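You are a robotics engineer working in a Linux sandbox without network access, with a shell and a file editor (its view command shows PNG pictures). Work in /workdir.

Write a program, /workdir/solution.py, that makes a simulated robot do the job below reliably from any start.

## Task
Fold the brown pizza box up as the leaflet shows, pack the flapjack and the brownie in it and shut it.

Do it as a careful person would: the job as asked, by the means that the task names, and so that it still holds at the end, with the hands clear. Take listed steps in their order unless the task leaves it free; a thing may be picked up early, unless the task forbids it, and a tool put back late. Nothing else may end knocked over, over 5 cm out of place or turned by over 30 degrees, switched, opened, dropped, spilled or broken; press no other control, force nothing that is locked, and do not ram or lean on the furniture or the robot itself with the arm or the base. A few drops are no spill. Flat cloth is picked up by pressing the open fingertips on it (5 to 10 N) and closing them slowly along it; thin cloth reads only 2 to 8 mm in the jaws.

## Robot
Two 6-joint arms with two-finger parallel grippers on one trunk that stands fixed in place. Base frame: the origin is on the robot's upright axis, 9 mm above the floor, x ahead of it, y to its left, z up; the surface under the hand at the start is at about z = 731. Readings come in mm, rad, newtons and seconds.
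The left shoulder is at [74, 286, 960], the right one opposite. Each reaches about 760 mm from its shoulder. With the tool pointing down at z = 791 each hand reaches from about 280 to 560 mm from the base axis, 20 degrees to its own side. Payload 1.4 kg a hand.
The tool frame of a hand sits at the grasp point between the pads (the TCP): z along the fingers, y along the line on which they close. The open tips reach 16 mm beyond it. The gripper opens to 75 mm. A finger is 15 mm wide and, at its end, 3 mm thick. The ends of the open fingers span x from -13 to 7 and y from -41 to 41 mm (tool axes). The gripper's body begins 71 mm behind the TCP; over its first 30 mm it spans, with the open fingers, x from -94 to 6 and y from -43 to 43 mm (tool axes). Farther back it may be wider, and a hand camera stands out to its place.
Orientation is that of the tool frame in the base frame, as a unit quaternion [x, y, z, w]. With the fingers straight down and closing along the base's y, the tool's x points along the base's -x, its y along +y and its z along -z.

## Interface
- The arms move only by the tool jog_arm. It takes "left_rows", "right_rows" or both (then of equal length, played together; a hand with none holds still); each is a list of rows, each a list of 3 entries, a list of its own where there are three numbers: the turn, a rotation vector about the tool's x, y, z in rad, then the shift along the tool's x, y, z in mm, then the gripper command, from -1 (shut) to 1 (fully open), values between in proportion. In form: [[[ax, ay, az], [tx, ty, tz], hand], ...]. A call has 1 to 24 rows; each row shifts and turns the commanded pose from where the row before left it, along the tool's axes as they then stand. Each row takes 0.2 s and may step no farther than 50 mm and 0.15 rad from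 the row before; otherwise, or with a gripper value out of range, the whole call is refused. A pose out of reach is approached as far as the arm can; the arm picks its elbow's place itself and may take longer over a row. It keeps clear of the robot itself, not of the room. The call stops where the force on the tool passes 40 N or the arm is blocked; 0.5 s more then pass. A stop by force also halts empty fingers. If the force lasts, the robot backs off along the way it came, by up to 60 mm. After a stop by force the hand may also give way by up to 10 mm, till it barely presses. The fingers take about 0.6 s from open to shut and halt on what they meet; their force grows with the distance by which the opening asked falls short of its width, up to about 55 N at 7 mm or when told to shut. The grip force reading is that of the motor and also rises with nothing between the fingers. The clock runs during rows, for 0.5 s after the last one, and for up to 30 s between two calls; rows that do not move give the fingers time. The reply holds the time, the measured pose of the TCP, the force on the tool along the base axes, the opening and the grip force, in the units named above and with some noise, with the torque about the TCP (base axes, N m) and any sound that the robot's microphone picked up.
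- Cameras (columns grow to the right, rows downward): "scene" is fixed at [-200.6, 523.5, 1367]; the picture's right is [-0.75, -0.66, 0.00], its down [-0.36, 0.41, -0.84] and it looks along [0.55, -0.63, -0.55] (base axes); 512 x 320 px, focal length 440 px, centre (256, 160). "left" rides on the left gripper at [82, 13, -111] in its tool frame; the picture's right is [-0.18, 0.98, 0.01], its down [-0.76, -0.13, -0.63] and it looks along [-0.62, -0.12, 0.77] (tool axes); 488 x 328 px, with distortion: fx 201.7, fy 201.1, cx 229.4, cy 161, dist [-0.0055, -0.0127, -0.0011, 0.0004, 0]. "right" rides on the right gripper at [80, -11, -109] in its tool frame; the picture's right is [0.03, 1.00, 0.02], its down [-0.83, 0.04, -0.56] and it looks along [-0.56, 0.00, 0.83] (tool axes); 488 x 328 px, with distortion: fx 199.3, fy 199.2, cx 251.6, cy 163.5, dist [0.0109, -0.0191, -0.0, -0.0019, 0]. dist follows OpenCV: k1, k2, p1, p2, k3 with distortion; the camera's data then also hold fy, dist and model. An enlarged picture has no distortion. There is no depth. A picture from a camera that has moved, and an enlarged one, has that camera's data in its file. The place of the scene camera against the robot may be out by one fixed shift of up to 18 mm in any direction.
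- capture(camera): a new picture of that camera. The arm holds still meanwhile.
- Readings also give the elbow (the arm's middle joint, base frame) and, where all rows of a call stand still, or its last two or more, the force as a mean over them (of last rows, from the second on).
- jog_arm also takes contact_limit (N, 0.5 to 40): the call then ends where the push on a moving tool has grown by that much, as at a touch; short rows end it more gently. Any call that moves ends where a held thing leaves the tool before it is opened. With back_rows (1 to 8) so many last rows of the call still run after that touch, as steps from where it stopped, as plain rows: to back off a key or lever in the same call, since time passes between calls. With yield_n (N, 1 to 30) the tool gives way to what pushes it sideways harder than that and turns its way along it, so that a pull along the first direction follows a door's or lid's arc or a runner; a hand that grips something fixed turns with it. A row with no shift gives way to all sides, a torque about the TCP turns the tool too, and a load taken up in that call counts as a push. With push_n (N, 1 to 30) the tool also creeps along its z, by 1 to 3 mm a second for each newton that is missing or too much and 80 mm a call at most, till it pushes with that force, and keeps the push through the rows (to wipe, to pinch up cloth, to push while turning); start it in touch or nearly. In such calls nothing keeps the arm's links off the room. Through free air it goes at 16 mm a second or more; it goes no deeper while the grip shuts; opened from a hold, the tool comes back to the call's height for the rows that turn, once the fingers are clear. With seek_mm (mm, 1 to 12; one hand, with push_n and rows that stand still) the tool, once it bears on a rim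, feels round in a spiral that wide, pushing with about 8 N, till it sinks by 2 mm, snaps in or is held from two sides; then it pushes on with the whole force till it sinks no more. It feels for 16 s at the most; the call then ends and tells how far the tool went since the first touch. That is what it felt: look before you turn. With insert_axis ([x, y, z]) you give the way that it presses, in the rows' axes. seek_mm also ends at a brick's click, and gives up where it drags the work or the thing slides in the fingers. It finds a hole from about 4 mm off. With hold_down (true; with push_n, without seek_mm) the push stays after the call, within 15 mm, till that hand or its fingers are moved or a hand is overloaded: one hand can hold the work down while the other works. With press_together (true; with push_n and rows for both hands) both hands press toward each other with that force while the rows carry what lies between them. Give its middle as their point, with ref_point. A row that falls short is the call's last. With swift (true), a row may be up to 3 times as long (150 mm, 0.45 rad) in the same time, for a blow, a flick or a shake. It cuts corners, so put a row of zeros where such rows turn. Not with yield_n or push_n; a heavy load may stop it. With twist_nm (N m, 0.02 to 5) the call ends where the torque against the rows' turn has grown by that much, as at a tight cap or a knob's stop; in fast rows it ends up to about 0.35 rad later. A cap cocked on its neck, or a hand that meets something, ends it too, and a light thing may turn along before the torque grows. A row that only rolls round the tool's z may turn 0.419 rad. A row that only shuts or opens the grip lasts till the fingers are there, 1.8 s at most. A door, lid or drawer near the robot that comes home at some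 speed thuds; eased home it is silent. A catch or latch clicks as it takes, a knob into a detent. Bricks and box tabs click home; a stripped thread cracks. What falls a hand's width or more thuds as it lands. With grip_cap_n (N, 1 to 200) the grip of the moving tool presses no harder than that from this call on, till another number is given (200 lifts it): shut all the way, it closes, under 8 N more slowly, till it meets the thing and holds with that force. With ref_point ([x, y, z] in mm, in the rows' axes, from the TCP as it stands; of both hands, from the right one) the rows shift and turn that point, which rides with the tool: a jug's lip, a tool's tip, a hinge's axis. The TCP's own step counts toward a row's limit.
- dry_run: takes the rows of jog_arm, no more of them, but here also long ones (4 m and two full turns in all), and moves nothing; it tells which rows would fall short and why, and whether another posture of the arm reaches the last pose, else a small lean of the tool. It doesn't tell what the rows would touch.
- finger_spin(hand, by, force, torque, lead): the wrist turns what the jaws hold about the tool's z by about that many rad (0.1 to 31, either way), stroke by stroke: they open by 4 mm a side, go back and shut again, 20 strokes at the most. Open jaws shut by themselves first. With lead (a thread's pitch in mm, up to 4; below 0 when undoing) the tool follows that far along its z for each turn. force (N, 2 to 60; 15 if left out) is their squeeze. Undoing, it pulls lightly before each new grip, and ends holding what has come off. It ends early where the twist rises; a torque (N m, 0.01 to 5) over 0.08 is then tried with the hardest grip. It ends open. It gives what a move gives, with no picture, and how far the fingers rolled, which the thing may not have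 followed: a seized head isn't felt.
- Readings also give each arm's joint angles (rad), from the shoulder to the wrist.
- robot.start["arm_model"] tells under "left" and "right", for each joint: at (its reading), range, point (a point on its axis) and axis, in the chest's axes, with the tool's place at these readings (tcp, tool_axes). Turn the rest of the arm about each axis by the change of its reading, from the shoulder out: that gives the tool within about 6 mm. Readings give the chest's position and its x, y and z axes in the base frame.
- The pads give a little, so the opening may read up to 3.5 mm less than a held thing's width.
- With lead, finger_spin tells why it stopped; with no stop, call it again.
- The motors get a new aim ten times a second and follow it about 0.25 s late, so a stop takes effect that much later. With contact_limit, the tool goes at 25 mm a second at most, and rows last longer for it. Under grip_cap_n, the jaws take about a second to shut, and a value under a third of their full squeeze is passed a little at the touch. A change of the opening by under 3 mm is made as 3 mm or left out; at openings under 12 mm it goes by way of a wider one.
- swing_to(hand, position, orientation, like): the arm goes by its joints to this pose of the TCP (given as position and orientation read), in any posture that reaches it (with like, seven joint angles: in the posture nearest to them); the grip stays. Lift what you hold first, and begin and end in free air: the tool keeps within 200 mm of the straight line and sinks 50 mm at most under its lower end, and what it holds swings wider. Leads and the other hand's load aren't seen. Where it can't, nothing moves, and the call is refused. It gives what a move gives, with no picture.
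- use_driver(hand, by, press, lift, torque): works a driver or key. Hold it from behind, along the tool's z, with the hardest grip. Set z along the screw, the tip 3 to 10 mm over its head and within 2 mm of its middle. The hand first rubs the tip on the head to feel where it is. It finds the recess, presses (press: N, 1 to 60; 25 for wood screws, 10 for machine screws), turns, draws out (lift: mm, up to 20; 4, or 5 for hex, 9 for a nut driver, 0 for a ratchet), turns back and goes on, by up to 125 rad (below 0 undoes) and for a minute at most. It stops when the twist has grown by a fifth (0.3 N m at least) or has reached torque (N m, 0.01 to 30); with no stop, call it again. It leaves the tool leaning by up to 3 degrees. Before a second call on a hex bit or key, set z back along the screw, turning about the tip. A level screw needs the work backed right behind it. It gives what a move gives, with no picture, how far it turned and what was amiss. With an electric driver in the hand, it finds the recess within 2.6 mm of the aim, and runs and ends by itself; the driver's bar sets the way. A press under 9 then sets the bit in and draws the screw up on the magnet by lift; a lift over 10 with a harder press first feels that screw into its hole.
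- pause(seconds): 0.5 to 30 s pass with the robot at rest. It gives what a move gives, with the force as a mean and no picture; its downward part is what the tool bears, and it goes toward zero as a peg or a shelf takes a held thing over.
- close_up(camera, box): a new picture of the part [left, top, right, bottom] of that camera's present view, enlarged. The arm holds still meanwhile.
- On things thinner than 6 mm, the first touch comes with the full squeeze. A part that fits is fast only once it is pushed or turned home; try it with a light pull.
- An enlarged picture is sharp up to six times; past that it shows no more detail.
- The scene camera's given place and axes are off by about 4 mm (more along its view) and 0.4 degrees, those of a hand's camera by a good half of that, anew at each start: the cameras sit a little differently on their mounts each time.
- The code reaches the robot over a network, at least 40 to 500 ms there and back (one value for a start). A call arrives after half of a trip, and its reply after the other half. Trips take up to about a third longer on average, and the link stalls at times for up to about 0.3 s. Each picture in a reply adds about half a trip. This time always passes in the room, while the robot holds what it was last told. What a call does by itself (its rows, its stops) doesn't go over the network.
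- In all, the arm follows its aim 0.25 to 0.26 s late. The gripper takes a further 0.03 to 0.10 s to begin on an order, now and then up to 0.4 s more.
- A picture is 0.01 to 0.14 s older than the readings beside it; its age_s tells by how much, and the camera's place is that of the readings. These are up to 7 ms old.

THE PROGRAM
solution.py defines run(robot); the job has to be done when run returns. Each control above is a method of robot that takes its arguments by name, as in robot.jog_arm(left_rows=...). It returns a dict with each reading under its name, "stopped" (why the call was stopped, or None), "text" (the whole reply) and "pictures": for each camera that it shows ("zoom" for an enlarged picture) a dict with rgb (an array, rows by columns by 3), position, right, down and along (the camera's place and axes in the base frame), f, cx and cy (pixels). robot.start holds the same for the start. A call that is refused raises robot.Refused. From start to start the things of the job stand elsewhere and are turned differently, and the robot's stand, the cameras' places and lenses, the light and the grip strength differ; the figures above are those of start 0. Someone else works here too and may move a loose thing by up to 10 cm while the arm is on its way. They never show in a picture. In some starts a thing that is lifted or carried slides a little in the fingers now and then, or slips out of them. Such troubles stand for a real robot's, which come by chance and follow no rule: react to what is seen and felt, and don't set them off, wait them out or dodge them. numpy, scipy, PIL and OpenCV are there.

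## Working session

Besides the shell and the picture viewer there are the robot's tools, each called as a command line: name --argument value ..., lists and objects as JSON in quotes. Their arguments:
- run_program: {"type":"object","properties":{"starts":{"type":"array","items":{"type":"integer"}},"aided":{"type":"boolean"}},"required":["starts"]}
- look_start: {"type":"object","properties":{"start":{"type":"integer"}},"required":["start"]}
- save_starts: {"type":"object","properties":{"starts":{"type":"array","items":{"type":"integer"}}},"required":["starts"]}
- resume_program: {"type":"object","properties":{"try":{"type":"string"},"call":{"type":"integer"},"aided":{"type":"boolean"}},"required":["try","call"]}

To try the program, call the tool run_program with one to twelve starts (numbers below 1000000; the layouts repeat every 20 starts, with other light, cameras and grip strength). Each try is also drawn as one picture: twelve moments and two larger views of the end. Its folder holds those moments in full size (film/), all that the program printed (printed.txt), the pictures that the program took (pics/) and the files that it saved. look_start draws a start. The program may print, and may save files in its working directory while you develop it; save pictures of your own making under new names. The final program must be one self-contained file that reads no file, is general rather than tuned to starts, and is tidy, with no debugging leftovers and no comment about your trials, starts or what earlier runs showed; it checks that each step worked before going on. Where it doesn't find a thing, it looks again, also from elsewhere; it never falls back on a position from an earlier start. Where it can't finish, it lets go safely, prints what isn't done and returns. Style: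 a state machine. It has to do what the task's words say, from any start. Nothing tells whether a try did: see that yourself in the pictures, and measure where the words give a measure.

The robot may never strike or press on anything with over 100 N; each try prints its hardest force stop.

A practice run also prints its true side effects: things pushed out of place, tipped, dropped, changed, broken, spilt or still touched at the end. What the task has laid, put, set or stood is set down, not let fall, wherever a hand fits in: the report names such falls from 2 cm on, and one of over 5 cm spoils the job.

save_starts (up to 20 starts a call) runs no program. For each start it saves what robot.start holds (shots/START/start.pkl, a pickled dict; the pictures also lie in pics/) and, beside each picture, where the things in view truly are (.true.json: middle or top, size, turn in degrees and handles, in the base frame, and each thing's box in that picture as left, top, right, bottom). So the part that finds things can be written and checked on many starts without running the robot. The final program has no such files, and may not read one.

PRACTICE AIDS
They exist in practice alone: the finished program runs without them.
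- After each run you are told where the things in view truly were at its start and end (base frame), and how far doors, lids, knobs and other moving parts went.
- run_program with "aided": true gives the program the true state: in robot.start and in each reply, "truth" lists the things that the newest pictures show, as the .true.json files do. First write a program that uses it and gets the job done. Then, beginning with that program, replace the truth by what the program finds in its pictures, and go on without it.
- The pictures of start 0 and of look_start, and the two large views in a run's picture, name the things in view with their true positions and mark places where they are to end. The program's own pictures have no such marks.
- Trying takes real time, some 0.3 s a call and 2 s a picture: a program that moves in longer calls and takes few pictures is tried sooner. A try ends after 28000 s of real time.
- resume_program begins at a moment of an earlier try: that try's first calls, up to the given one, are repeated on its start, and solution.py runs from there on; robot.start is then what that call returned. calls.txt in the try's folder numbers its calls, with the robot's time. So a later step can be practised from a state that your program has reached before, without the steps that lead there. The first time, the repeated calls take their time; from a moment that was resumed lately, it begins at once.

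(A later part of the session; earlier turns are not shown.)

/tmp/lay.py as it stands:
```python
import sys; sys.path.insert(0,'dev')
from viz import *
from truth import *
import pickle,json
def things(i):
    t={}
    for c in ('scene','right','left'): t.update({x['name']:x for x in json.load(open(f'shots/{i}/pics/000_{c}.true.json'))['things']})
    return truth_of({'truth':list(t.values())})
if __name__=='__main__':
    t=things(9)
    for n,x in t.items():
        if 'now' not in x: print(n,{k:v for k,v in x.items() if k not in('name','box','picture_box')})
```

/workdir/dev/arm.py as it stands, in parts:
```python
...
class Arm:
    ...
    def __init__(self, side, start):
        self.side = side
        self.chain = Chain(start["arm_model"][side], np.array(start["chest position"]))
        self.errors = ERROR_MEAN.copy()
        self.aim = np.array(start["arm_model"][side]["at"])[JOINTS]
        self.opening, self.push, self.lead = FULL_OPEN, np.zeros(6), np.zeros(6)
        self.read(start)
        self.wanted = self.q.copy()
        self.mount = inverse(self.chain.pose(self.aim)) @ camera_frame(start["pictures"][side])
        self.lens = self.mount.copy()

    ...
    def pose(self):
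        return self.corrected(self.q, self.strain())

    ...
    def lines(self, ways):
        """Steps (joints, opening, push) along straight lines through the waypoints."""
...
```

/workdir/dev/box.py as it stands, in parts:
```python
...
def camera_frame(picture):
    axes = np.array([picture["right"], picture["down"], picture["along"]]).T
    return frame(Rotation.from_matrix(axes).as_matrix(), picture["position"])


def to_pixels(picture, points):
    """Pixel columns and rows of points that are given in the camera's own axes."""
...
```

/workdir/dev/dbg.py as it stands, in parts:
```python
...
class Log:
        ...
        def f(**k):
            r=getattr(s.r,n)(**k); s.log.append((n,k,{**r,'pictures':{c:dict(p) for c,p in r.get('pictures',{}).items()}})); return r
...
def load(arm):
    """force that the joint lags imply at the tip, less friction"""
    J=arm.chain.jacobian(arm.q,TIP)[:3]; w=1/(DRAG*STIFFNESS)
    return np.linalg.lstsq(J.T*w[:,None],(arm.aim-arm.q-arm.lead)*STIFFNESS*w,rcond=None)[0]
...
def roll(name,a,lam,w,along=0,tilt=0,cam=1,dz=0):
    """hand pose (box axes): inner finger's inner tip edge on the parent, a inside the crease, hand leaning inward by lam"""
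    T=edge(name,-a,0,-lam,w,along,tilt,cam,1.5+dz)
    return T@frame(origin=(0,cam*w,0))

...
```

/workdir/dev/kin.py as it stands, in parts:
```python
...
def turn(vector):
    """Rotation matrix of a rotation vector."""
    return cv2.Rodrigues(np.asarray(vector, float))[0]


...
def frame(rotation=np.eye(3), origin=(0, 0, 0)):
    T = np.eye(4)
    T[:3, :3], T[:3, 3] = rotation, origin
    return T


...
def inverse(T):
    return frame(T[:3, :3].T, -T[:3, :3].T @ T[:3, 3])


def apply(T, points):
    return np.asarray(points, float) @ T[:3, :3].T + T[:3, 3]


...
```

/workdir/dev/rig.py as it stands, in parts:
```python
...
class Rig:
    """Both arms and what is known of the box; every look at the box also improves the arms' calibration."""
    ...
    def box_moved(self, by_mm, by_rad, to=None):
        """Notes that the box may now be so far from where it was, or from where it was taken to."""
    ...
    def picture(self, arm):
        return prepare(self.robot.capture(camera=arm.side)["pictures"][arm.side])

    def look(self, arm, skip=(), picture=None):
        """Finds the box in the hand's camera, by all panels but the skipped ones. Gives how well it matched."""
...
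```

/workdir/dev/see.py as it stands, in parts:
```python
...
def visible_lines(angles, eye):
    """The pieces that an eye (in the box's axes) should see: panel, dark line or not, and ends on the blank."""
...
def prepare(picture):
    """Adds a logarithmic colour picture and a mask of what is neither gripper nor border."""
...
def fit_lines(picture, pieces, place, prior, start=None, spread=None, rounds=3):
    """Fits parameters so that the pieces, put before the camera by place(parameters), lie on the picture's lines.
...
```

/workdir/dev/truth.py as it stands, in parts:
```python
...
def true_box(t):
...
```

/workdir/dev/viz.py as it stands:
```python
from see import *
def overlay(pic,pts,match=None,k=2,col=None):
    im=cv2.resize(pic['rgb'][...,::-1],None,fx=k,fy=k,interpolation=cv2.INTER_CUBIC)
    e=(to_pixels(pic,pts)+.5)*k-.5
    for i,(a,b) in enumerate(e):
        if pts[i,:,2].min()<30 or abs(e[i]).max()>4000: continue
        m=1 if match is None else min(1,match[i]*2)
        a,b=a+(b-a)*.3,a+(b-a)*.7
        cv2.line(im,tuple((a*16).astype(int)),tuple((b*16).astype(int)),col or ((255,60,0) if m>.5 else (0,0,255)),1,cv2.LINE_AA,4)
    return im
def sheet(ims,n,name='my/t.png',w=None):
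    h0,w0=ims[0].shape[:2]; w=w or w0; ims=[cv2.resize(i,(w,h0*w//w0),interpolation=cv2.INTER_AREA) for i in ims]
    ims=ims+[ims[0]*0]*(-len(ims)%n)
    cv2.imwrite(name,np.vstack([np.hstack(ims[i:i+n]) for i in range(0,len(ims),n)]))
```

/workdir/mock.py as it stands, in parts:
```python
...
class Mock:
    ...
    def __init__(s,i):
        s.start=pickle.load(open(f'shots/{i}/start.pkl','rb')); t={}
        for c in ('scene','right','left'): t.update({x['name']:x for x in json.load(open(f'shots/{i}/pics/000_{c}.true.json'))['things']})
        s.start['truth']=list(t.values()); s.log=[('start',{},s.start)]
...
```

View /workdir/my/t.png

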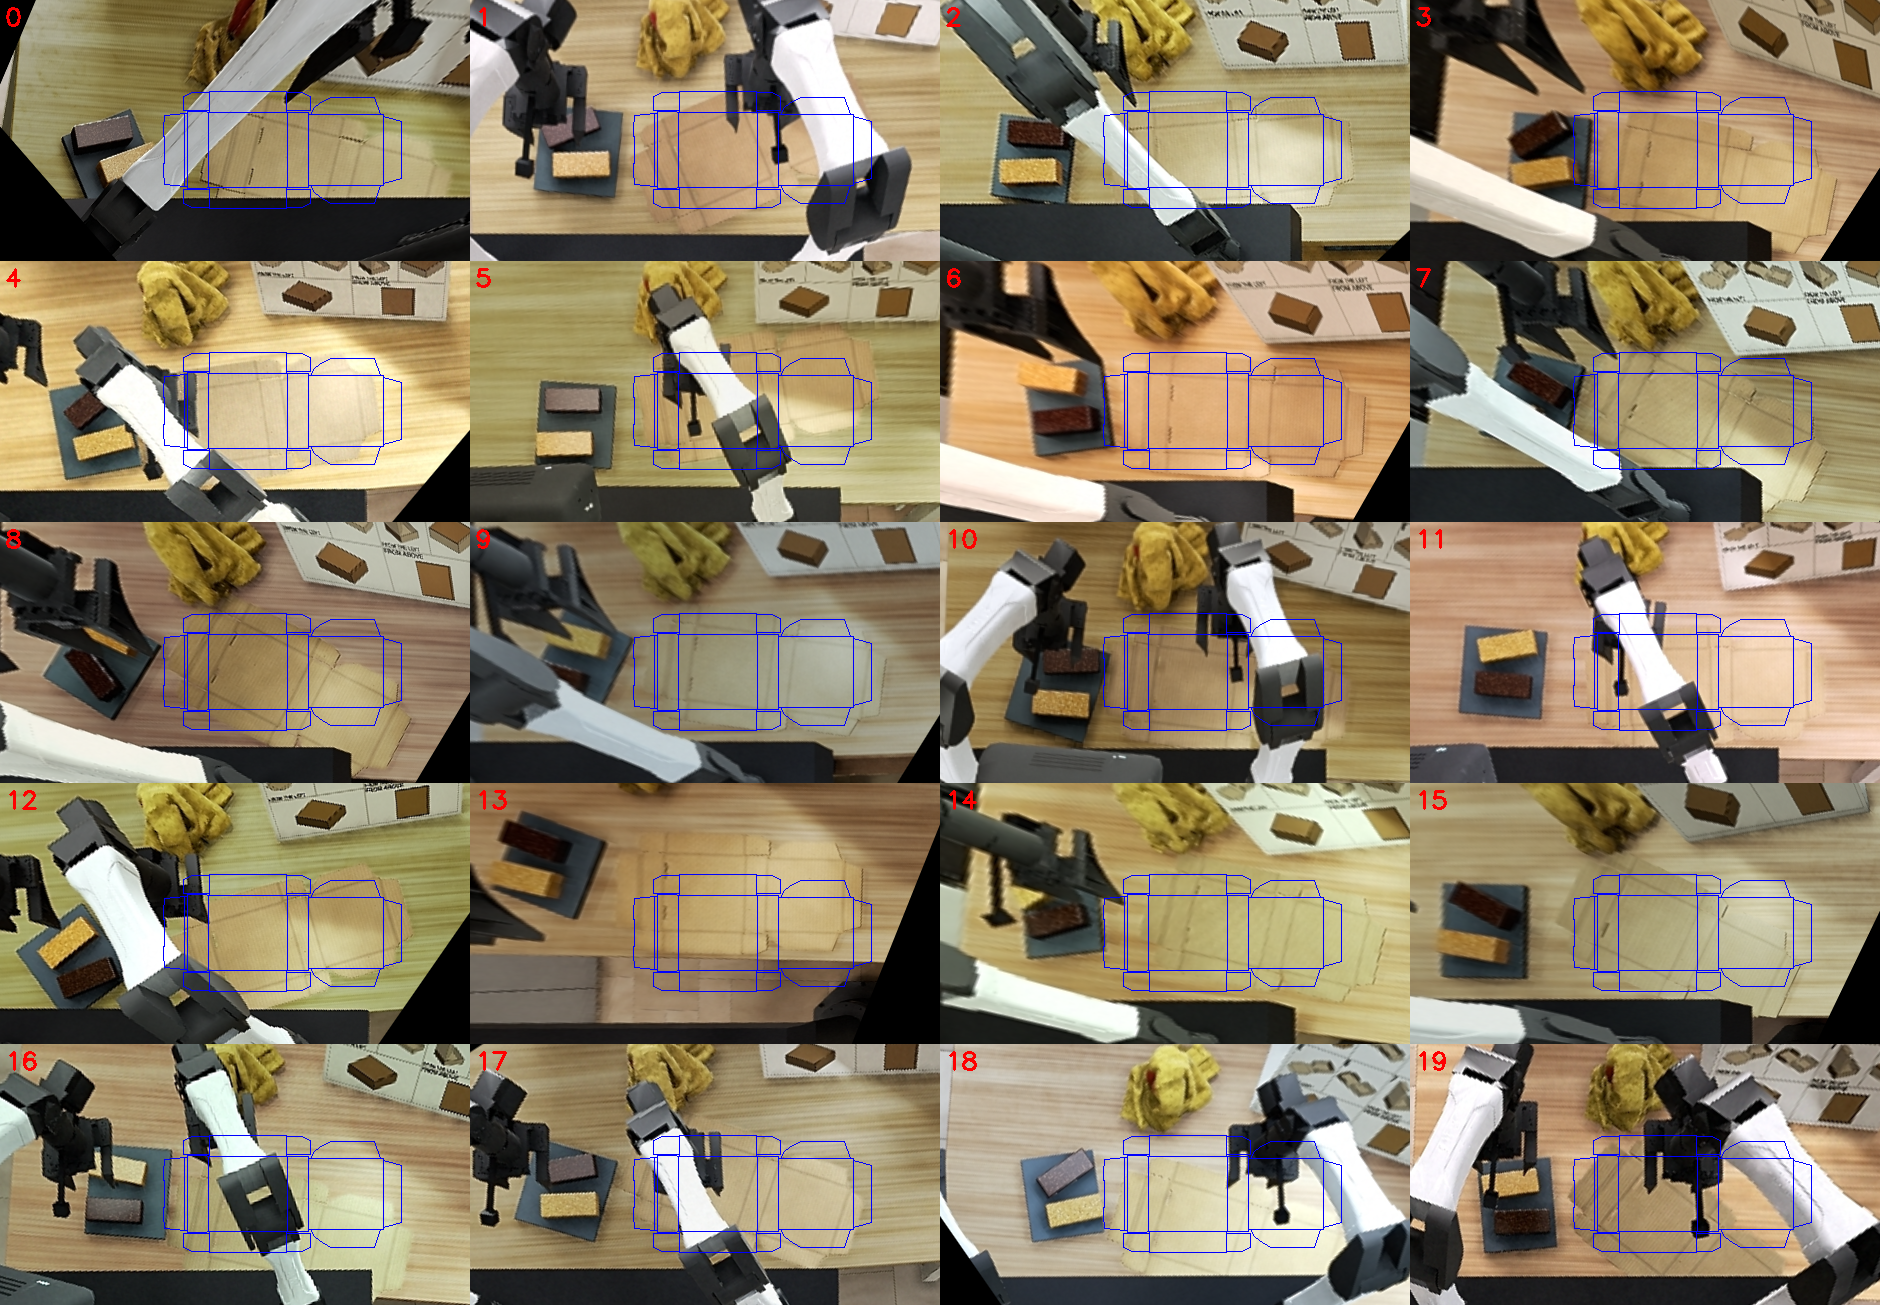

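```bash
cd /workdir
for d in 036 037 038 039 043; do echo $d; grep -A1 " pry " runs/${d}_start9/debug.txt | tr -s ' ' | sed "s/'//g; s/\(front ear.\|back ear.\|side.\): [0-9]*,* *//g" | grep -v '^--' | cut -c1-130; done; cat > /tmp/pry.py <<'E'
import pickle,sys,numpy as np
np.set_printoptions(precision=1,suppress=True)
L=pickle.load(open('runs/043_start9/log.pkl','rb'))
for i,(n,k,r) in enumerate(L):
    if k.get('grip_cap_n')==14:
        print('--')
        for j in (i-2,i-1,i,i+1):
            r=L[j][2]; print(j,r['right_position'],r['right_gripper_width'],r['right_gripper_force'],r['right_wrist_force'],len(L[j][1].get('right_rows',[])),r['stopped'])
E
python3 /tmp/pry.py
```

```text
036
[282] pry wing+ 68.8
[284] box [-4.3 59.6 0.6] 6.2 tilt 0 {wing+: 18, }
[323] pry wing- 65.2
[325] box [-5.7 60.4 0.6] 5.8 tilt 0 {wing-: 2, wing+: 104, inner: 69}
[364] pry flap 62.4
[366] box [-6.5 64.5 0.6] 5.9 tilt 0 {flap: 19, wing+: 104, wing-: 2, top: 30}
037
[39] pry side+ 68.2
[41] box [-3.5 0.8 0.9] 0.3 tilt 0 {}
[87] pry side- 65.2
[89] box [29.4 3.5 0.7] 0.6 tilt 0 {}
[188] pry inner 70.0
[190] box [16.4 5.4 0.7] 7.5 tilt 0 {inner: 5, top: 3, }
[199] pry inner 70.2
[201] box [18.2 -2.5 0.8] 7.1 tilt 0 {inner: 11, top: 4, }
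038
[283] pry wing+ 67.6
[285] box [-4.7 62.2 0.6] 6.2 tilt 0 {wing+: 18, }
[325] pry wing- 68.8
[327] box [-7. 63.2 0.6] 5.5 tilt 0 {wing-: 2, wing+: 89, inner: 69}
[336] pry wing- 67.0
[338] box [-8.1 64.1 0.6] 5.0 tilt 0 {wing-: 3, wing+: 89, inner: 69}
[348] pry wing- 67.6
[350] box [-9.1 60.9 0.6] 4.7 tilt 0 {wing-: 8, wing+: 89, inner: 69}
[359] pry wing- 66.0
[361] box [-9.1 59.2 0.6] 4.9 tilt 0 {wing-: 25, wing+: 89, inner: 69}
[402] pry flap 65.2
[404] box [-8.8 62.1 0.6] 5.0 tilt 0 {flap: 19, wing-: 91, wing+: 89, top: 30}
039
043
[296] pry wing+ 67.4
[298] box [-14.3 74.4 0.5] 6.0 tilt 0 {wing+: 18, }
[338] pry wing- 68.8
[340] box [-16. 71.9 0.5] 5.5 tilt 0 {wing-: 3, wing+: 91, top: 87}
[347] pry wing- 66.8
[349] box [-16.6 69.2 0.5] 5.2 tilt 0 {wing-: 4, wing+: 91, top: 87}
[355] pry wing- 68.2
[357] box [-17.7 66.3 0.5] 4.6 tilt 0 {wing-: 6, wing+: 91, inner: 92}
[366] pry wing- 65.8
[368] box [-17.6 64.7 0.5] 4.8 tilt 0 {wing-: 24, wing+: 91, top: 87}
[408] pry flap 63.2
[410] box [-18. 65.6 0.5] 4.8 tilt 0 {flap: 20, wing-: 91, wing+: 91, top: 87}
--
68 [458.5, -337.3, 761.4] 75.0 0.0 [-8.2, 1.5, 1.9] 2 None
69 [456.9, -337.8, 755.4] 74.2 0.1 [-4.1, -0.2, 28.3] 11 None
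70 [452.7, -339.0, 755.2] 67.4 8.6 [7.5, 0.3, 21.7] 6 None
71 [447.7, -334.8, 778.3] 74.8 0.2 [-0.1, 0.1, -4.4] 21 None
--
110 [260.8, -349.6, 763.9] 74.8 0.2 [-1.6, 0.9, -2.2] 2 None
111 [257.1, -348.3, 757.5] 74.8 0.2 [-0.3, 4.7, 27.3] 11 None
112 [260.2, -347.2, 757.0] 68.8 13.8 [-6.8, 3.0, 27.0] 6 None
113 [266.4, -351.7, 783.0] 74.8 0.1 [3.9, 1.4, -4.9] 21 None
--
119 [255.6, -352.1, 763.6] 74.8 0.0 [0.4, -2.6, -4.1] 2 None
120 [252.0, -352.0, 757.5] 74.6 0.1 [0.1, -0.4, 29.9] 11 None
121 [256.2, -350.9, 756.6] 66.8 11.1 [-6.6, 2.9, 28.9] 6 None
122 [261.4, -355.2, 783.0] 74.8 0.1 [3.8, 0.6, -4.0] 21 None
--
127 [253.8, -354.2, 763.9] 74.8 0.1 [-0.5, -0.9, -5.3] 2 None
128 [251.0, -353.8, 757.4] 74.8 0.2 [-1.1, 2.9, 30.2] 11 None
129 [254.4, -352.8, 756.8] 68.2 11.3 [-6.2, 1.0, 26.6] 6 None
130 [259.6, -355.5, 783.1] 74.8 0.0 [3.3, 1.3, -3.8] 21 None
--
138 [249.2, -356.5, 764.4] 74.8 0.1 [-1.0, -0.3, 2.3] 2 None
139 [244.9, -356.0, 757.6] 74.8 0.0 [-3.3, 3.6, 28.5] 11 None
140 [249.9, -355.0, 756.8] 65.8 9.7 [-10.2, 3.9, 32.0] 6 None
141 [253.3, -358.5, 783.5] 75.0 0.1 [3.4, 0.7, -3.7] 21 None
--
180 [343.5, -421.6, 762.6] 75.0 0.0 [-1.1, -0.8, -3.3] 2 None
181 [341.9, -423.9, 757.5] 74.8 0.1 [-0.1, -0.6, 28.6] 11 None
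182 [340.5, -416.6, 757.6] 63.2 13.8 [2.9, -5.8, 22.7] 6 None
183 [343.6, -413.1, 774.3] 75.0 0.0 [1.6, 1.7, -4.6] 21 None
```

```bash
cd /workdir; cat > /tmp/bars.py <<'E'
import sys; sys.path.insert(0,'/tmp')
from lay import *
import os
ims=[]
for i in sorted(map(int,os.listdir('shots'))):
    s=pickle.load(open(f'shots/{i}/start.pkl','rb')); t=things(i)
    c0=np.mean([t[n]['centre'] for n in('flapjack','brownie') if n in t],0)
    xs=np.arange(c0[0]+140,c0[0]-140,-1.25); ys=np.arange(c0[1]+140,c0[1]-140,-1.25)
    G=np.stack(np.broadcast_arrays(xs[:,None],ys[None],c0[2]+10),-1)
    p=s['pictures']['left']
    im=cv2.remap(p['rgb'],to_pixels(p,apply(inverse(camera_frame(p)),G)).astype('f'),None,1)[...,::-1].copy()
    cv2.putText(im,str(i),(5,25),0,.6,(0,0,255),2); ims.append(im)
sheet(ims,8)
E
python3 /tmp/bars.py
```

```text
(no output)
```

View /workdir/my/t.png

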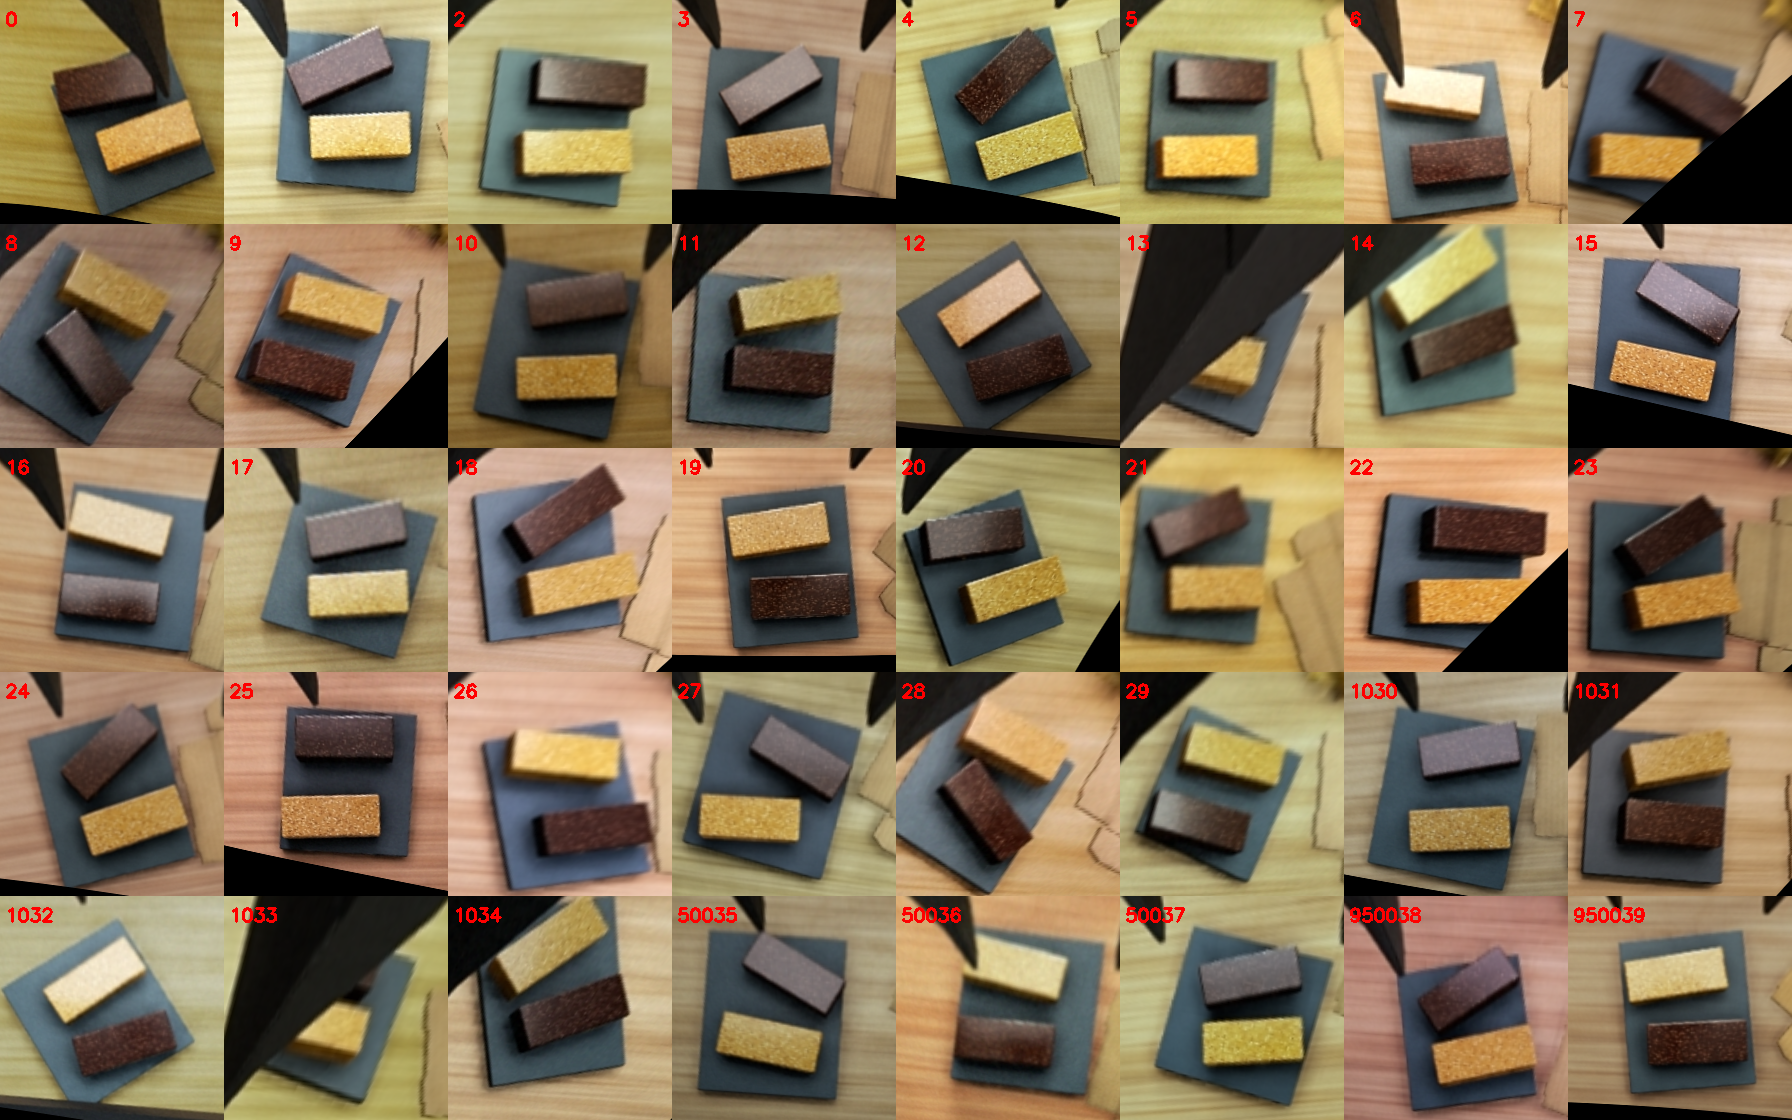

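```bash
cd /workdir; cat >> dev/see.py <<'E'


def edge_maps(picture):
    """For each of 12 directions, how clearly a line runs that way through each pixel."""
    smooth = cv2.GaussianBlur(picture["log"], (0, 0), 0.8)
    slopes = cv2.Sobel(smooth, cv2.CV_32F, 0, 1) - 1j * cv2.Sobel(smooth, cv2.CV_32F, 1, 0)
    aligned, energy = (ndimage.gaussian_filter(part.sum(2), 1.8) for part in (slopes ** 2, np.abs(slopes) ** 2))
    aligned /= energy + 0.3 * ndimage.gaussian_filter(energy, 7) + np.percentile(energy, 30)
    return np.array([np.maximum((aligned * np.exp(-2j * np.pi * k / 12)).real, 0) ** 2 for k in range(12)], np.float32)


def search(picture, camera, ends, xs, ys, yaws, count):
    """The likeliest places (x, y, yaw) on a grid for a thing whose lines have these ends, best first."""
    step = xs[1] - xs[0]
    slack = 2 * int(0.7 * step * picture["f"] / (camera[2, 3] - ends[..., 2].mean()) + 0.5) + 1
    maps = np.pad(ndimage.maximum_filter(edge_maps(picture), (1, slack, slack)), ((0,), (1,), (1,)))
    maps[:, 1:-1, 1:-1] -= ndimage.uniform_filter(maps, (1, 41, 41))[:, 1:-1, 1:-1] / 2
    view = inverse(camera)
    grid = np.stack(np.meshgrid(xs, ys, 0, indexing="ij"), -1) @ view[:3, :3].T
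    scores = []
    for yaw in yaws:
        a, b = (to_pixels(picture, (grid + apply(view @ frame(turn([0, 0, yaw])), ends[:, k])).astype(np.float32))
                for k in (0, 1))
        way = np.rint(np.arctan2(*(b - a).T[::-1]).T * 12 / np.pi).astype(int) % 12
        spot = np.clip((a + b) / 2 + 1.5, 0, np.array(maps.shape[:0:-1]) - 1).astype(int)
        scores.append(maps[way, spot[..., 1], spot[..., 0]].mean(-1))
    scores = np.array(scores)
    peaks = np.argwhere(scores == ndimage.maximum_filter(scores, 5))
    peaks = peaks[np.argsort(-scores[tuple(peaks.T)])[:count]]
    search.scores = scores[tuple(peaks.T)]  #DEV
    return [np.array([xs[i], ys[j], yaws[k]]) for k, i, j in peaks]
E
cat > /tmp/t1.py <<'E'
import sys,time; sys.path.insert(0,'/tmp')
from lay import *
from rig import *
import rig as rg, os
rg.debug=lambda *a,**k:0
np.set_printoptions(precision=2,suppress=True,linewidth=200)
class Rb: pass
for i in sorted(map(int,os.listdir('shots'))):
    s=pickle.load(open(f'shots/{i}/start.pkl','rb')); t=things(i); B,_=true_box(t); r=Rb(); r.start=s
    rig=Rig(r); arm=rig.right; p=prepare(s['pictures']['right']); cam=arm.pose()@arm.lens
    ends=np.array([e for n,d,e in visible_lines({},np.array([0,-80,400.]))])[::2]+[0,0,740]
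    t0=time.time()
    c=search(p,cam,ends,np.arange(200,560,8.),np.arange(-360,20,8.),np.radians(np.arange(-56,57,2.)),5); t1=time.time()-t0
    out=[]
    for x in c[:3]:
        rig=Rig(r); rig.box_moved(6,.03,x); out.append(rig.look(rig.right,picture=p))
    print(i,c[0][:2]-B[:2,3],round(np.degrees(c[0][2]-np.arctan2(B[1,0],B[0,0]))),search.scores[:3],np.array(out),'%.1f'%t1,t['brownie']['foot_top_z'][0]-t['floor']['foot_top_z'][0],flush=True)
E
python3 /tmp/t1.py
```

```text
0 [11.66 13.42] 0 [0.26 0.16 0.16] [0.59 0.59 0.58] 1.5 11.0
1 [10.33  7.03] -1 [0.24 0.19 0.16] [0.6  0.6  0.29] 1.5 10.0
2 [15.38 16.65] -1 [0.24 0.17 0.16] [0.54 0.53 0.29] 1.5 11.0
3 [6.4  7.54] -1 [0.16 0.15 0.15] [0.66 0.37 0.25] 1.5 10.0
4 [ 1.67 -6.98] 0 [0.2  0.15 0.15] [0.49 0.49 0.48] 1.5 9.0
5 [6.13 6.25] 1 [0.2  0.15 0.15] [0.57 0.31 0.58] 1.5 10.0
6 [-13.56 -12.74] 7 [0.24 0.18 0.17] [0.53 0.52 0.53] 1.5 10.0
7 [-0.54 -1.25] -2 [0.2  0.15 0.15] [0.64 0.64 0.65] 1.5 10.0
8 [15.13  5.23] -2 [0.18 0.14 0.13] [0.66 0.66 0.2 ] 1.5 10.0
9 [  0.64 -11.09] -5 [0.21 0.16 0.15] [0.56 0.57 0.33] 1.5 10.0
10 [ 7.21 15.28] 3 [0.23 0.17 0.16] [0.65 0.35 0.36] 1.5 10.0
11 [ 14.45 -11.73] 5 [0.18 0.14 0.14] [0.52 0.53 0.25] 1.5 10.0
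12 [-8.81  4.87] -4 [0.21 0.16 0.14] [0.66 0.26 0.67] 1.5 11.0
13 [ 9.42 -5.06] -4 [0.23 0.17 0.17] [0.62 0.37 0.62] 1.5 10.0
14 [ 9.57 -1.66] 2 [0.18 0.13 0.13] [0.48 0.48 0.32] 1.5 11.0
15 [ 4.28 17.96] -1 [0.18 0.15 0.15] [0.48 0.17 0.2 ] 1.5 11.0
16 [-4.32  2.42] -5 [0.19 0.15 0.15] [0.49 0.2  0.5 ] 1.5 11.0
17 [-3.72  0.83] -4 [0.28 0.18 0.16] [0.64 0.64 0.65] 1.5 10.0
18 [ 1.7  11.22] 1 [0.19 0.13 0.13] [0.55 0.25 0.14] 1.5 10.0
19 [ 149.77 -181.38] 91 [0.21 0.19 0.18] [0.2  0.63 0.14] 1.6 10.0
20 [11.67  5.43] 0 [0.2  0.16 0.15] [0.55 0.56 0.55] 1.4 11.0
21 [2.27 6.93] -3 [0.28 0.19 0.18] [0.66 0.66 0.67] 1.5 10.0
22 [31.38 16.65] -1 [0.28 0.19 0.17] [0.59 0.59 0.6 ] 1.5 11.0
23 [14.31 15.33] 1 [0.16 0.15 0.13] [0.61 0.33 0.6 ] 1.5 10.0
24 [ 1.64 -7.01] -2 [0.2  0.16 0.15] [0.54 0.54 0.54] 1.5 9.0
25 [-1.86 14.2 ] 1 [0.17 0.15 0.14] [0.51 0.51 0.51] 1.6 10.0
26 [ -5.57 -28.91] 5 [0.18 0.15 0.15] [0.48 0.25 0.48] 1.5 10.0
27 [143.47 214.73] 80 [0.16 0.15 0.15] [0.28 0.25 0.49] 1.5 10.0
28 [15.13  5.23] -2 [0.17 0.13 0.13] [0.49 0.19 0.22] 1.5 10.0
29 [ -7.36 -11.09] -7 [0.18 0.13 0.13] [0.55 0.33 0.55] 1.5 10.0
1030 [ 7.12 23.27] 3 [0.25 0.19 0.19] [0.57 0.58 0.57] 1.5 10.0
1031 [ 14.45 -11.73] 7 [0.24 0.18 0.17] [0.56 0.28 0.57] 1.5 10.0
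1032 [-16.83  12.87] -4 [0.23 0.17 0.15] [0.43 0.43 0.43] 1.5 11.0
1033 [ 65.29 163.13] -22 [0.18 0.17 0.16] [0.34 0.16 0.33] 1.5 10.0
1034 [9.56 6.31] 0 [0.23 0.15 0.15] [0.66 0.67 0.66] 1.5 11.0
50035 [12.32  9.94] -1 [0.17 0.13 0.13] [0.6  0.6  0.22] 1.5 11.0
50036 [-12.26  -5.6 ] -5 [0.19 0.17 0.16] [0.68 0.24 0.67] 1.5 11.0
50037 [-3.76  8.86] -2 [0.16 0.15 0.15] [0.55 0.2  0.19] 1.5 10.0
950038 [ 1.75 11.22] 1 [0.16 0.13 0.13] [0.48 0.17 0.2 ] 1.5 10.0
950039 [ 157.77 -181.37] 89 [0.18 0.17 0.15] [0.18 0.27 0.17] 1.5 10.0
```

```bash
cd /workdir; cat >> dev/see.py <<'E'


def slab_lines(size):
    """Pieces of the rim of a slab's top face, round its middle."""
    corners = np.array([[1, 1, 0], [-1, 1, 0], [-1, -1, 0], [1, -1, 0]]) * size / 2
    stops = [np.linspace(a, b, int(np.linalg.norm(b - a) / 16) + 1) for a, b in zip(corners, np.roll(corners, -1, 0))]
    return np.concatenate([np.stack([side[:-1], side[1:]], 1) for side in stops])


def fit_slab(picture, camera, size, top, rise):
    """Moves the frame of a slab's top face, whose height is known to some mm, onto the picture's lines.
    Gives it with how well they match."""
    ends = slab_lines(size)

    def moved(x):
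        return top @ frame(turn([0, 0, x[3]]), x[:3])

    x, _, match, _ = fit_lines({**picture, "free": np.ones_like(picture["free"])}, [(None, False)] * len(ends),
                               lambda x: apply(inverse(camera) @ moved(x), ends), np.diag([3, 3, rise, 0.04]) ** 2, rounds=2)
    return moved(x), match.mean()
E
cat > /tmp/t2.py <<'E'
import sys,time; sys.path.insert(0,'/tmp')
from lay import *
from rig import *
import rig as rg, os
np.set_printoptions(precision=2,suppress=True,linewidth=200)
class Rb: pass
BAR=np.array([125,52,20.]);TRAY=np.array([206,168,10.]); ims=[]; F=[]
for i in sorted(map(int,os.listdir('shots'))):
    s=pickle.load(open(f'shots/{i}/start.pkl','rb')); t=things(i); B,_=true_box(t); r=Rb(); r.start=s
    rig=Rig(r); arm=rig.left; p=prepare(s['pictures']['left']); cam=arm.pose()@arm.lens; im=p['rgb'][...,::-1].copy()
    for size,h,n in ((BAR,30,8),(TRAY,10,3)):
        c=search(p,cam,slab_lines(size)+[0,0,B[2,3]+h],np.arange(180,640,5.),np.arange(-50,400,5.),np.radians(np.arange(0,180,4.)),n); sc=search.scores
        fits=[fit_slab(p,cam,size,frame(turn([0,0,x[2]]),[*x[:2],B[2,3]+h]),10) for x in c]
        print(i,sc[:4],np.array([f[1] for f in fits]),end=' | ')
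        for k,(T,m) in enumerate(fits[:3 if h==30 else 1]):
            e=to_pixels(p,apply(inverse(cam)@T,slab_lines(size)[:,0])); cv2.polylines(im,[e.round().astype(int)],True,(255,0,0) if k<2 else (0,0,255),1)
    print()
    c0=np.mean([t[n]['centre'] for n in('flapjack','brownie') if n in t],0); x,y=np.clip(to_pixels(p,apply(inverse(cam),c0)),110,[378,218]).astype(int)
    ims.append(im[y-110:y+110,x-110:x+110])
sheet(ims,8)
E
python3 /tmp/t2.py | cut -c1-150 | head -20
```

```text
0 [0.6  0.51 0.45 0.42] [0.88 0.82 0.82 0.7  0.59 0.7  0.62 0.59] | 0 [0.43 0.35 0.34] [0.72 0.55 0.61] | 
1 [0.63 0.45 0.43 0.39] [0.86 0.54 0.82 0.54 0.53 0.44 0.31 0.53] | 1 [0.4  0.39 0.36] [0.63 0.52 0.63] | 
2 [0.53 0.46 0.4  0.4 ] [0.64 0.52 0.46 0.41 0.53 0.53 0.47 0.47] | 2 [0.36 0.35 0.35] [0.58 0.5  0.6 ] | 
3 [0.58 0.56 0.37 0.33] [0.86 0.94 0.6  0.45 0.56 0.41 0.5  0.51] | 3 [0.37 0.35 0.34] [0.57 0.39 0.38] | 
4 [0.62 0.39 0.39 0.34] [0.94 0.67 0.76 0.65 0.64 0.49 0.6  0.63] | 4 [0.41 0.36 0.31] [0.56 0.57 0.4 ] | 
5 [0.57 0.52 0.43 0.4 ] [0.67 0.76 0.43 0.46 0.58 0.61 0.53 0.56] | 5 [0.43 0.4  0.38] [0.75 0.5  0.6 ] | 
6 [0.44 0.44 0.42 0.41] [0.79 0.81 0.66 0.57 0.52 0.47 0.45 0.51] | 6 [0.43 0.39 0.32] [0.7  0.53 0.39] | 
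7 [0.48 0.42 0.4  0.39] [0.51 0.72 0.37 0.5  0.4  0.56 0.58 0.54] | 7 [0.37 0.33 0.33] [0.65 0.61 0.57] | 
8 [0.41 0.4  0.36 0.34] [0.91 0.5  0.87 0.56 0.63 0.52 0.55 0.49] | 8 [0.36 0.32 0.32] [0.47 0.42 0.83] | 
9 [0.48 0.37 0.36 0.35] [0.85 0.82 0.6  0.51 0.38 0.45 0.73 0.41] | 9 [0.45 0.34 0.33] [0.69 0.51 0.52] | 
10 [0.63 0.42 0.4  0.39] [0.82 0.56 0.55 0.8  0.45 0.61 0.46 0.8 ] | 10 [0.38 0.38 0.34] [0.61 0.41 0.56] | 
11 [0.45 0.44 0.43 0.39] [0.93 0.87 0.74 0.69 0.71 0.45 0.65 0.61] | 11 [0.41 0.35 0.33] [0.58 0.76 0.65] | 
12 [0.6  0.39 0.36 0.35] [0.98 0.9  0.57 0.51 0.43 0.66 0.61 0.58] | 12 [0.38 0.33 0.27] [0.69 0.56 0.47] | 
13 [0.37 0.37 0.36 0.36] [0.62 0.54 0.58 0.59 0.6  0.42 0.29 0.44] | 13 [0.37 0.28 0.28] [0.39 0.56 0.47] | 
14 [0.52 0.48 0.46 0.44] [0.4  0.54 0.75 0.58 0.59 0.66 0.53 0.61] | 14 [0.36 0.35 0.34] [0.57 0.43 0.5 ] | 
15 [0.65 0.51 0.47 0.45] [0.98 0.81 0.75 0.78 0.59 0.54 0.65 0.53] | 15 [0.36 0.35 0.32] [0.4  0.54 0.49] | 
16 [0.56 0.49 0.43 0.35] [0.89 0.84 0.59 0.49 0.71 0.48 0.61 0.34] | 16 [0.38 0.35 0.33] [0.51 0.7  0.37] | 
17 [0.6  0.43 0.38 0.35] [0.74 0.82 0.4  0.6  0.5  0.6  0.35 0.42] | 17 [0.35 0.34 0.32] [0.69 0.51 0.65] | 
18 [0.52 0.46 0.41 0.38] [0.63 0.78 0.71 0.62 0.57 0.51 0.61 0.51] | 18 [0.42 0.4  0.38] [0.71 0.58 0.6 ] | 
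19 [0.61 0.51 0.38 0.37] [0.95 0.84 0.78 0.63 0.66 0.52 0.58 0.5 ] | 19 [0.54 0.35 0.35] [0.96 0.5  0.96] | 
```

View /workdir/my/t.png

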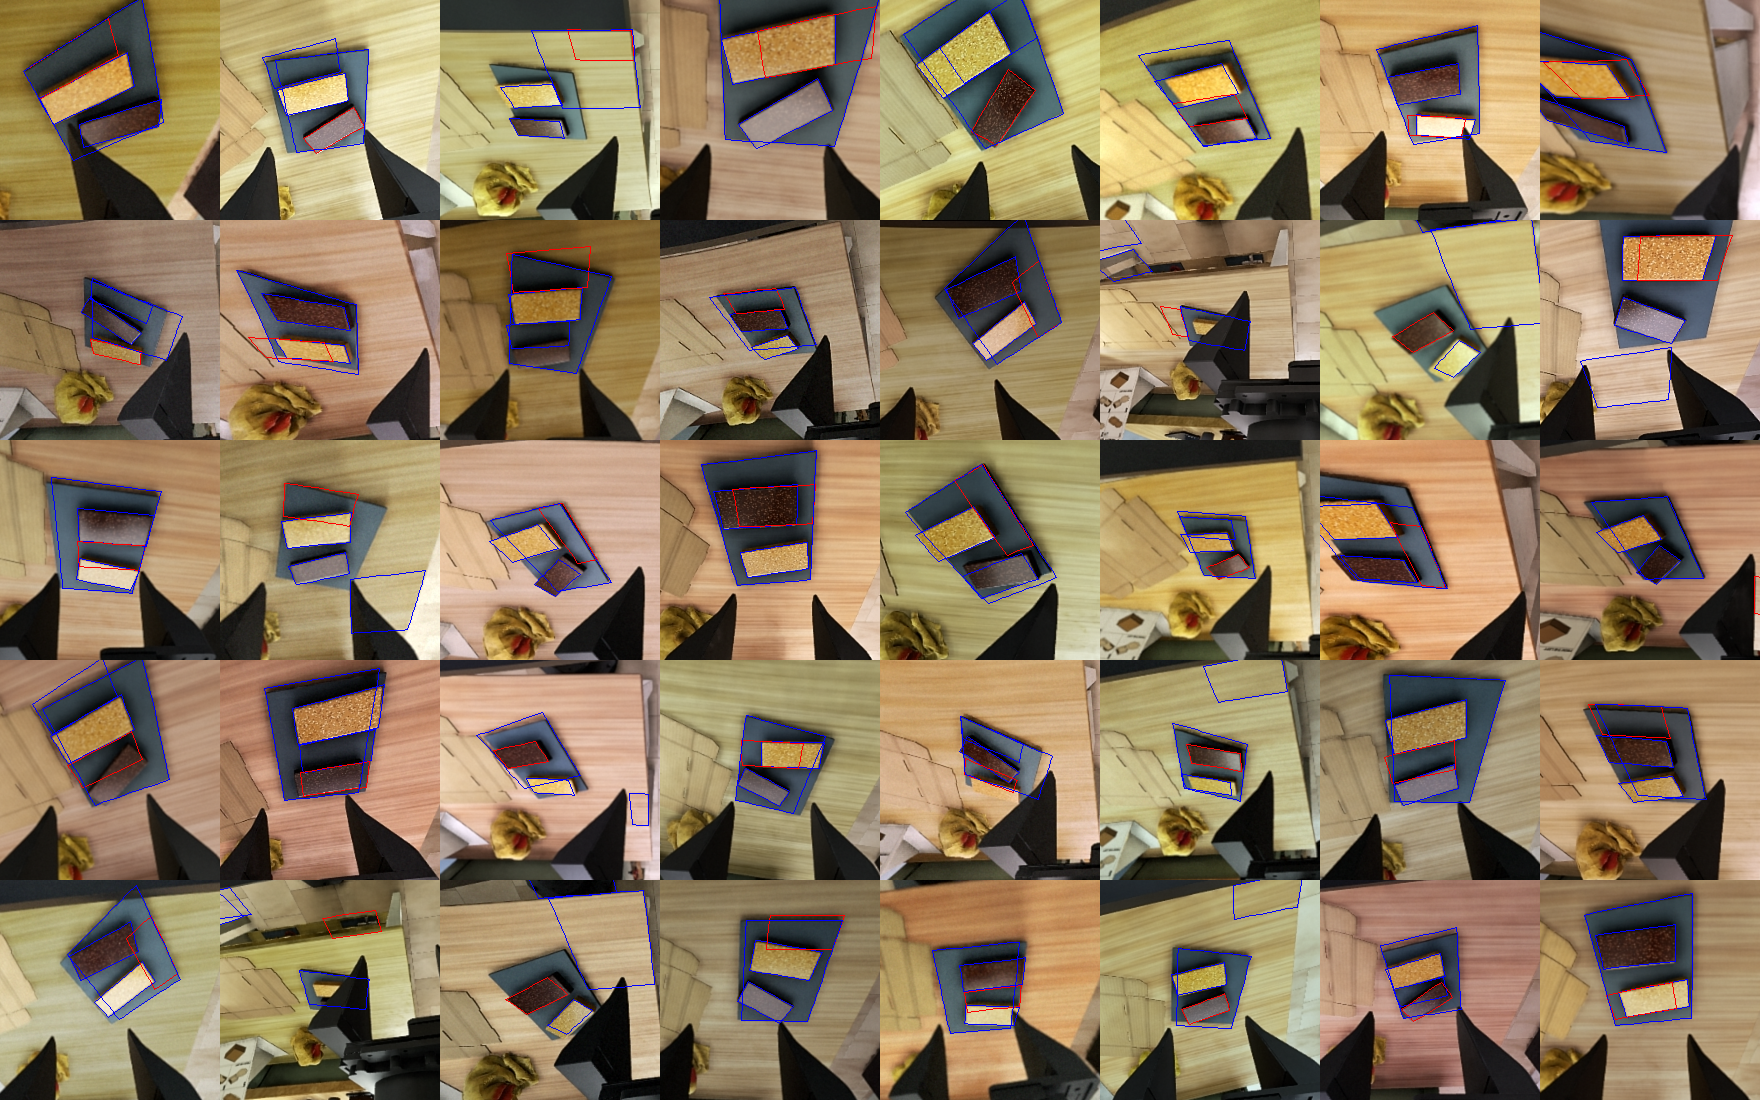

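```bash
cd /workdir; cat > /tmp/t3.py <<'E'
import sys,time; sys.path.insert(0,'/tmp')
from lay import *
import os
def feats(p):
    L=np.log(p['rgb'].astype('f')+6); S=cv2.GaussianBlur(L,(0,0),1.5)
    f=S@np.array([[0,1,0],[1,-1,0],[0,1,-1]],'f').T
    warm=(S[...,0]-S[...,2]>.25)&(S[...,0]>np.percentile(S[...,0],50))
    ref=np.median(f[warm],0)
    g=L[...,1]; gx,gy=cv2.Sobel(g,5,1,0)/8,cv2.Sobel(g,5,0,1)/8
    a,b,e=(cv2.GaussianBlur(m,(0,0),1.5) for m in(gx*gx-gy*gy,2*gx*gy,gx*gx+gy*gy))
    return f-ref,np.sqrt(np.maximum(e-np.hypot(a,b),0)),ref
A=[]
for i in sorted(map(int,os.listdir('shots')))[int(sys.argv[1])::2]:
    s=pickle.load(open(f'shots/{i}/start.pkl','rb')); t=things(i); p=s['pictures']['left']; f,sp,ref=feats(p)
    c0=np.mean([t[n]['centre'] for n in('flapjack','brownie') if n in t],0); x,y=np.clip(to_pixels(p,apply(inverse(camera_frame(p)),c0)),110,[378,218]).astype(int)
    cut=lambda im:im[y-110:y+110,x-110:x+110]
    cm=lambda v,lo,hi:cut(cv2.applyColorMap(np.clip((v-lo)/(hi-lo)*255,0,255).astype('uint8'),cv2.COLORMAP_TURBO))
    A+=[cut(p['rgb'][...,::-1]),cm(f[...,1],-.6,.6),cm(f[...,2],-.8,.8),cm(np.log(sp+1e-4),-6.5,-2.5)]
sheet(A,12,w=160)
E
python3 /tmp/t3.py 0
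```

```text
(no output)
```

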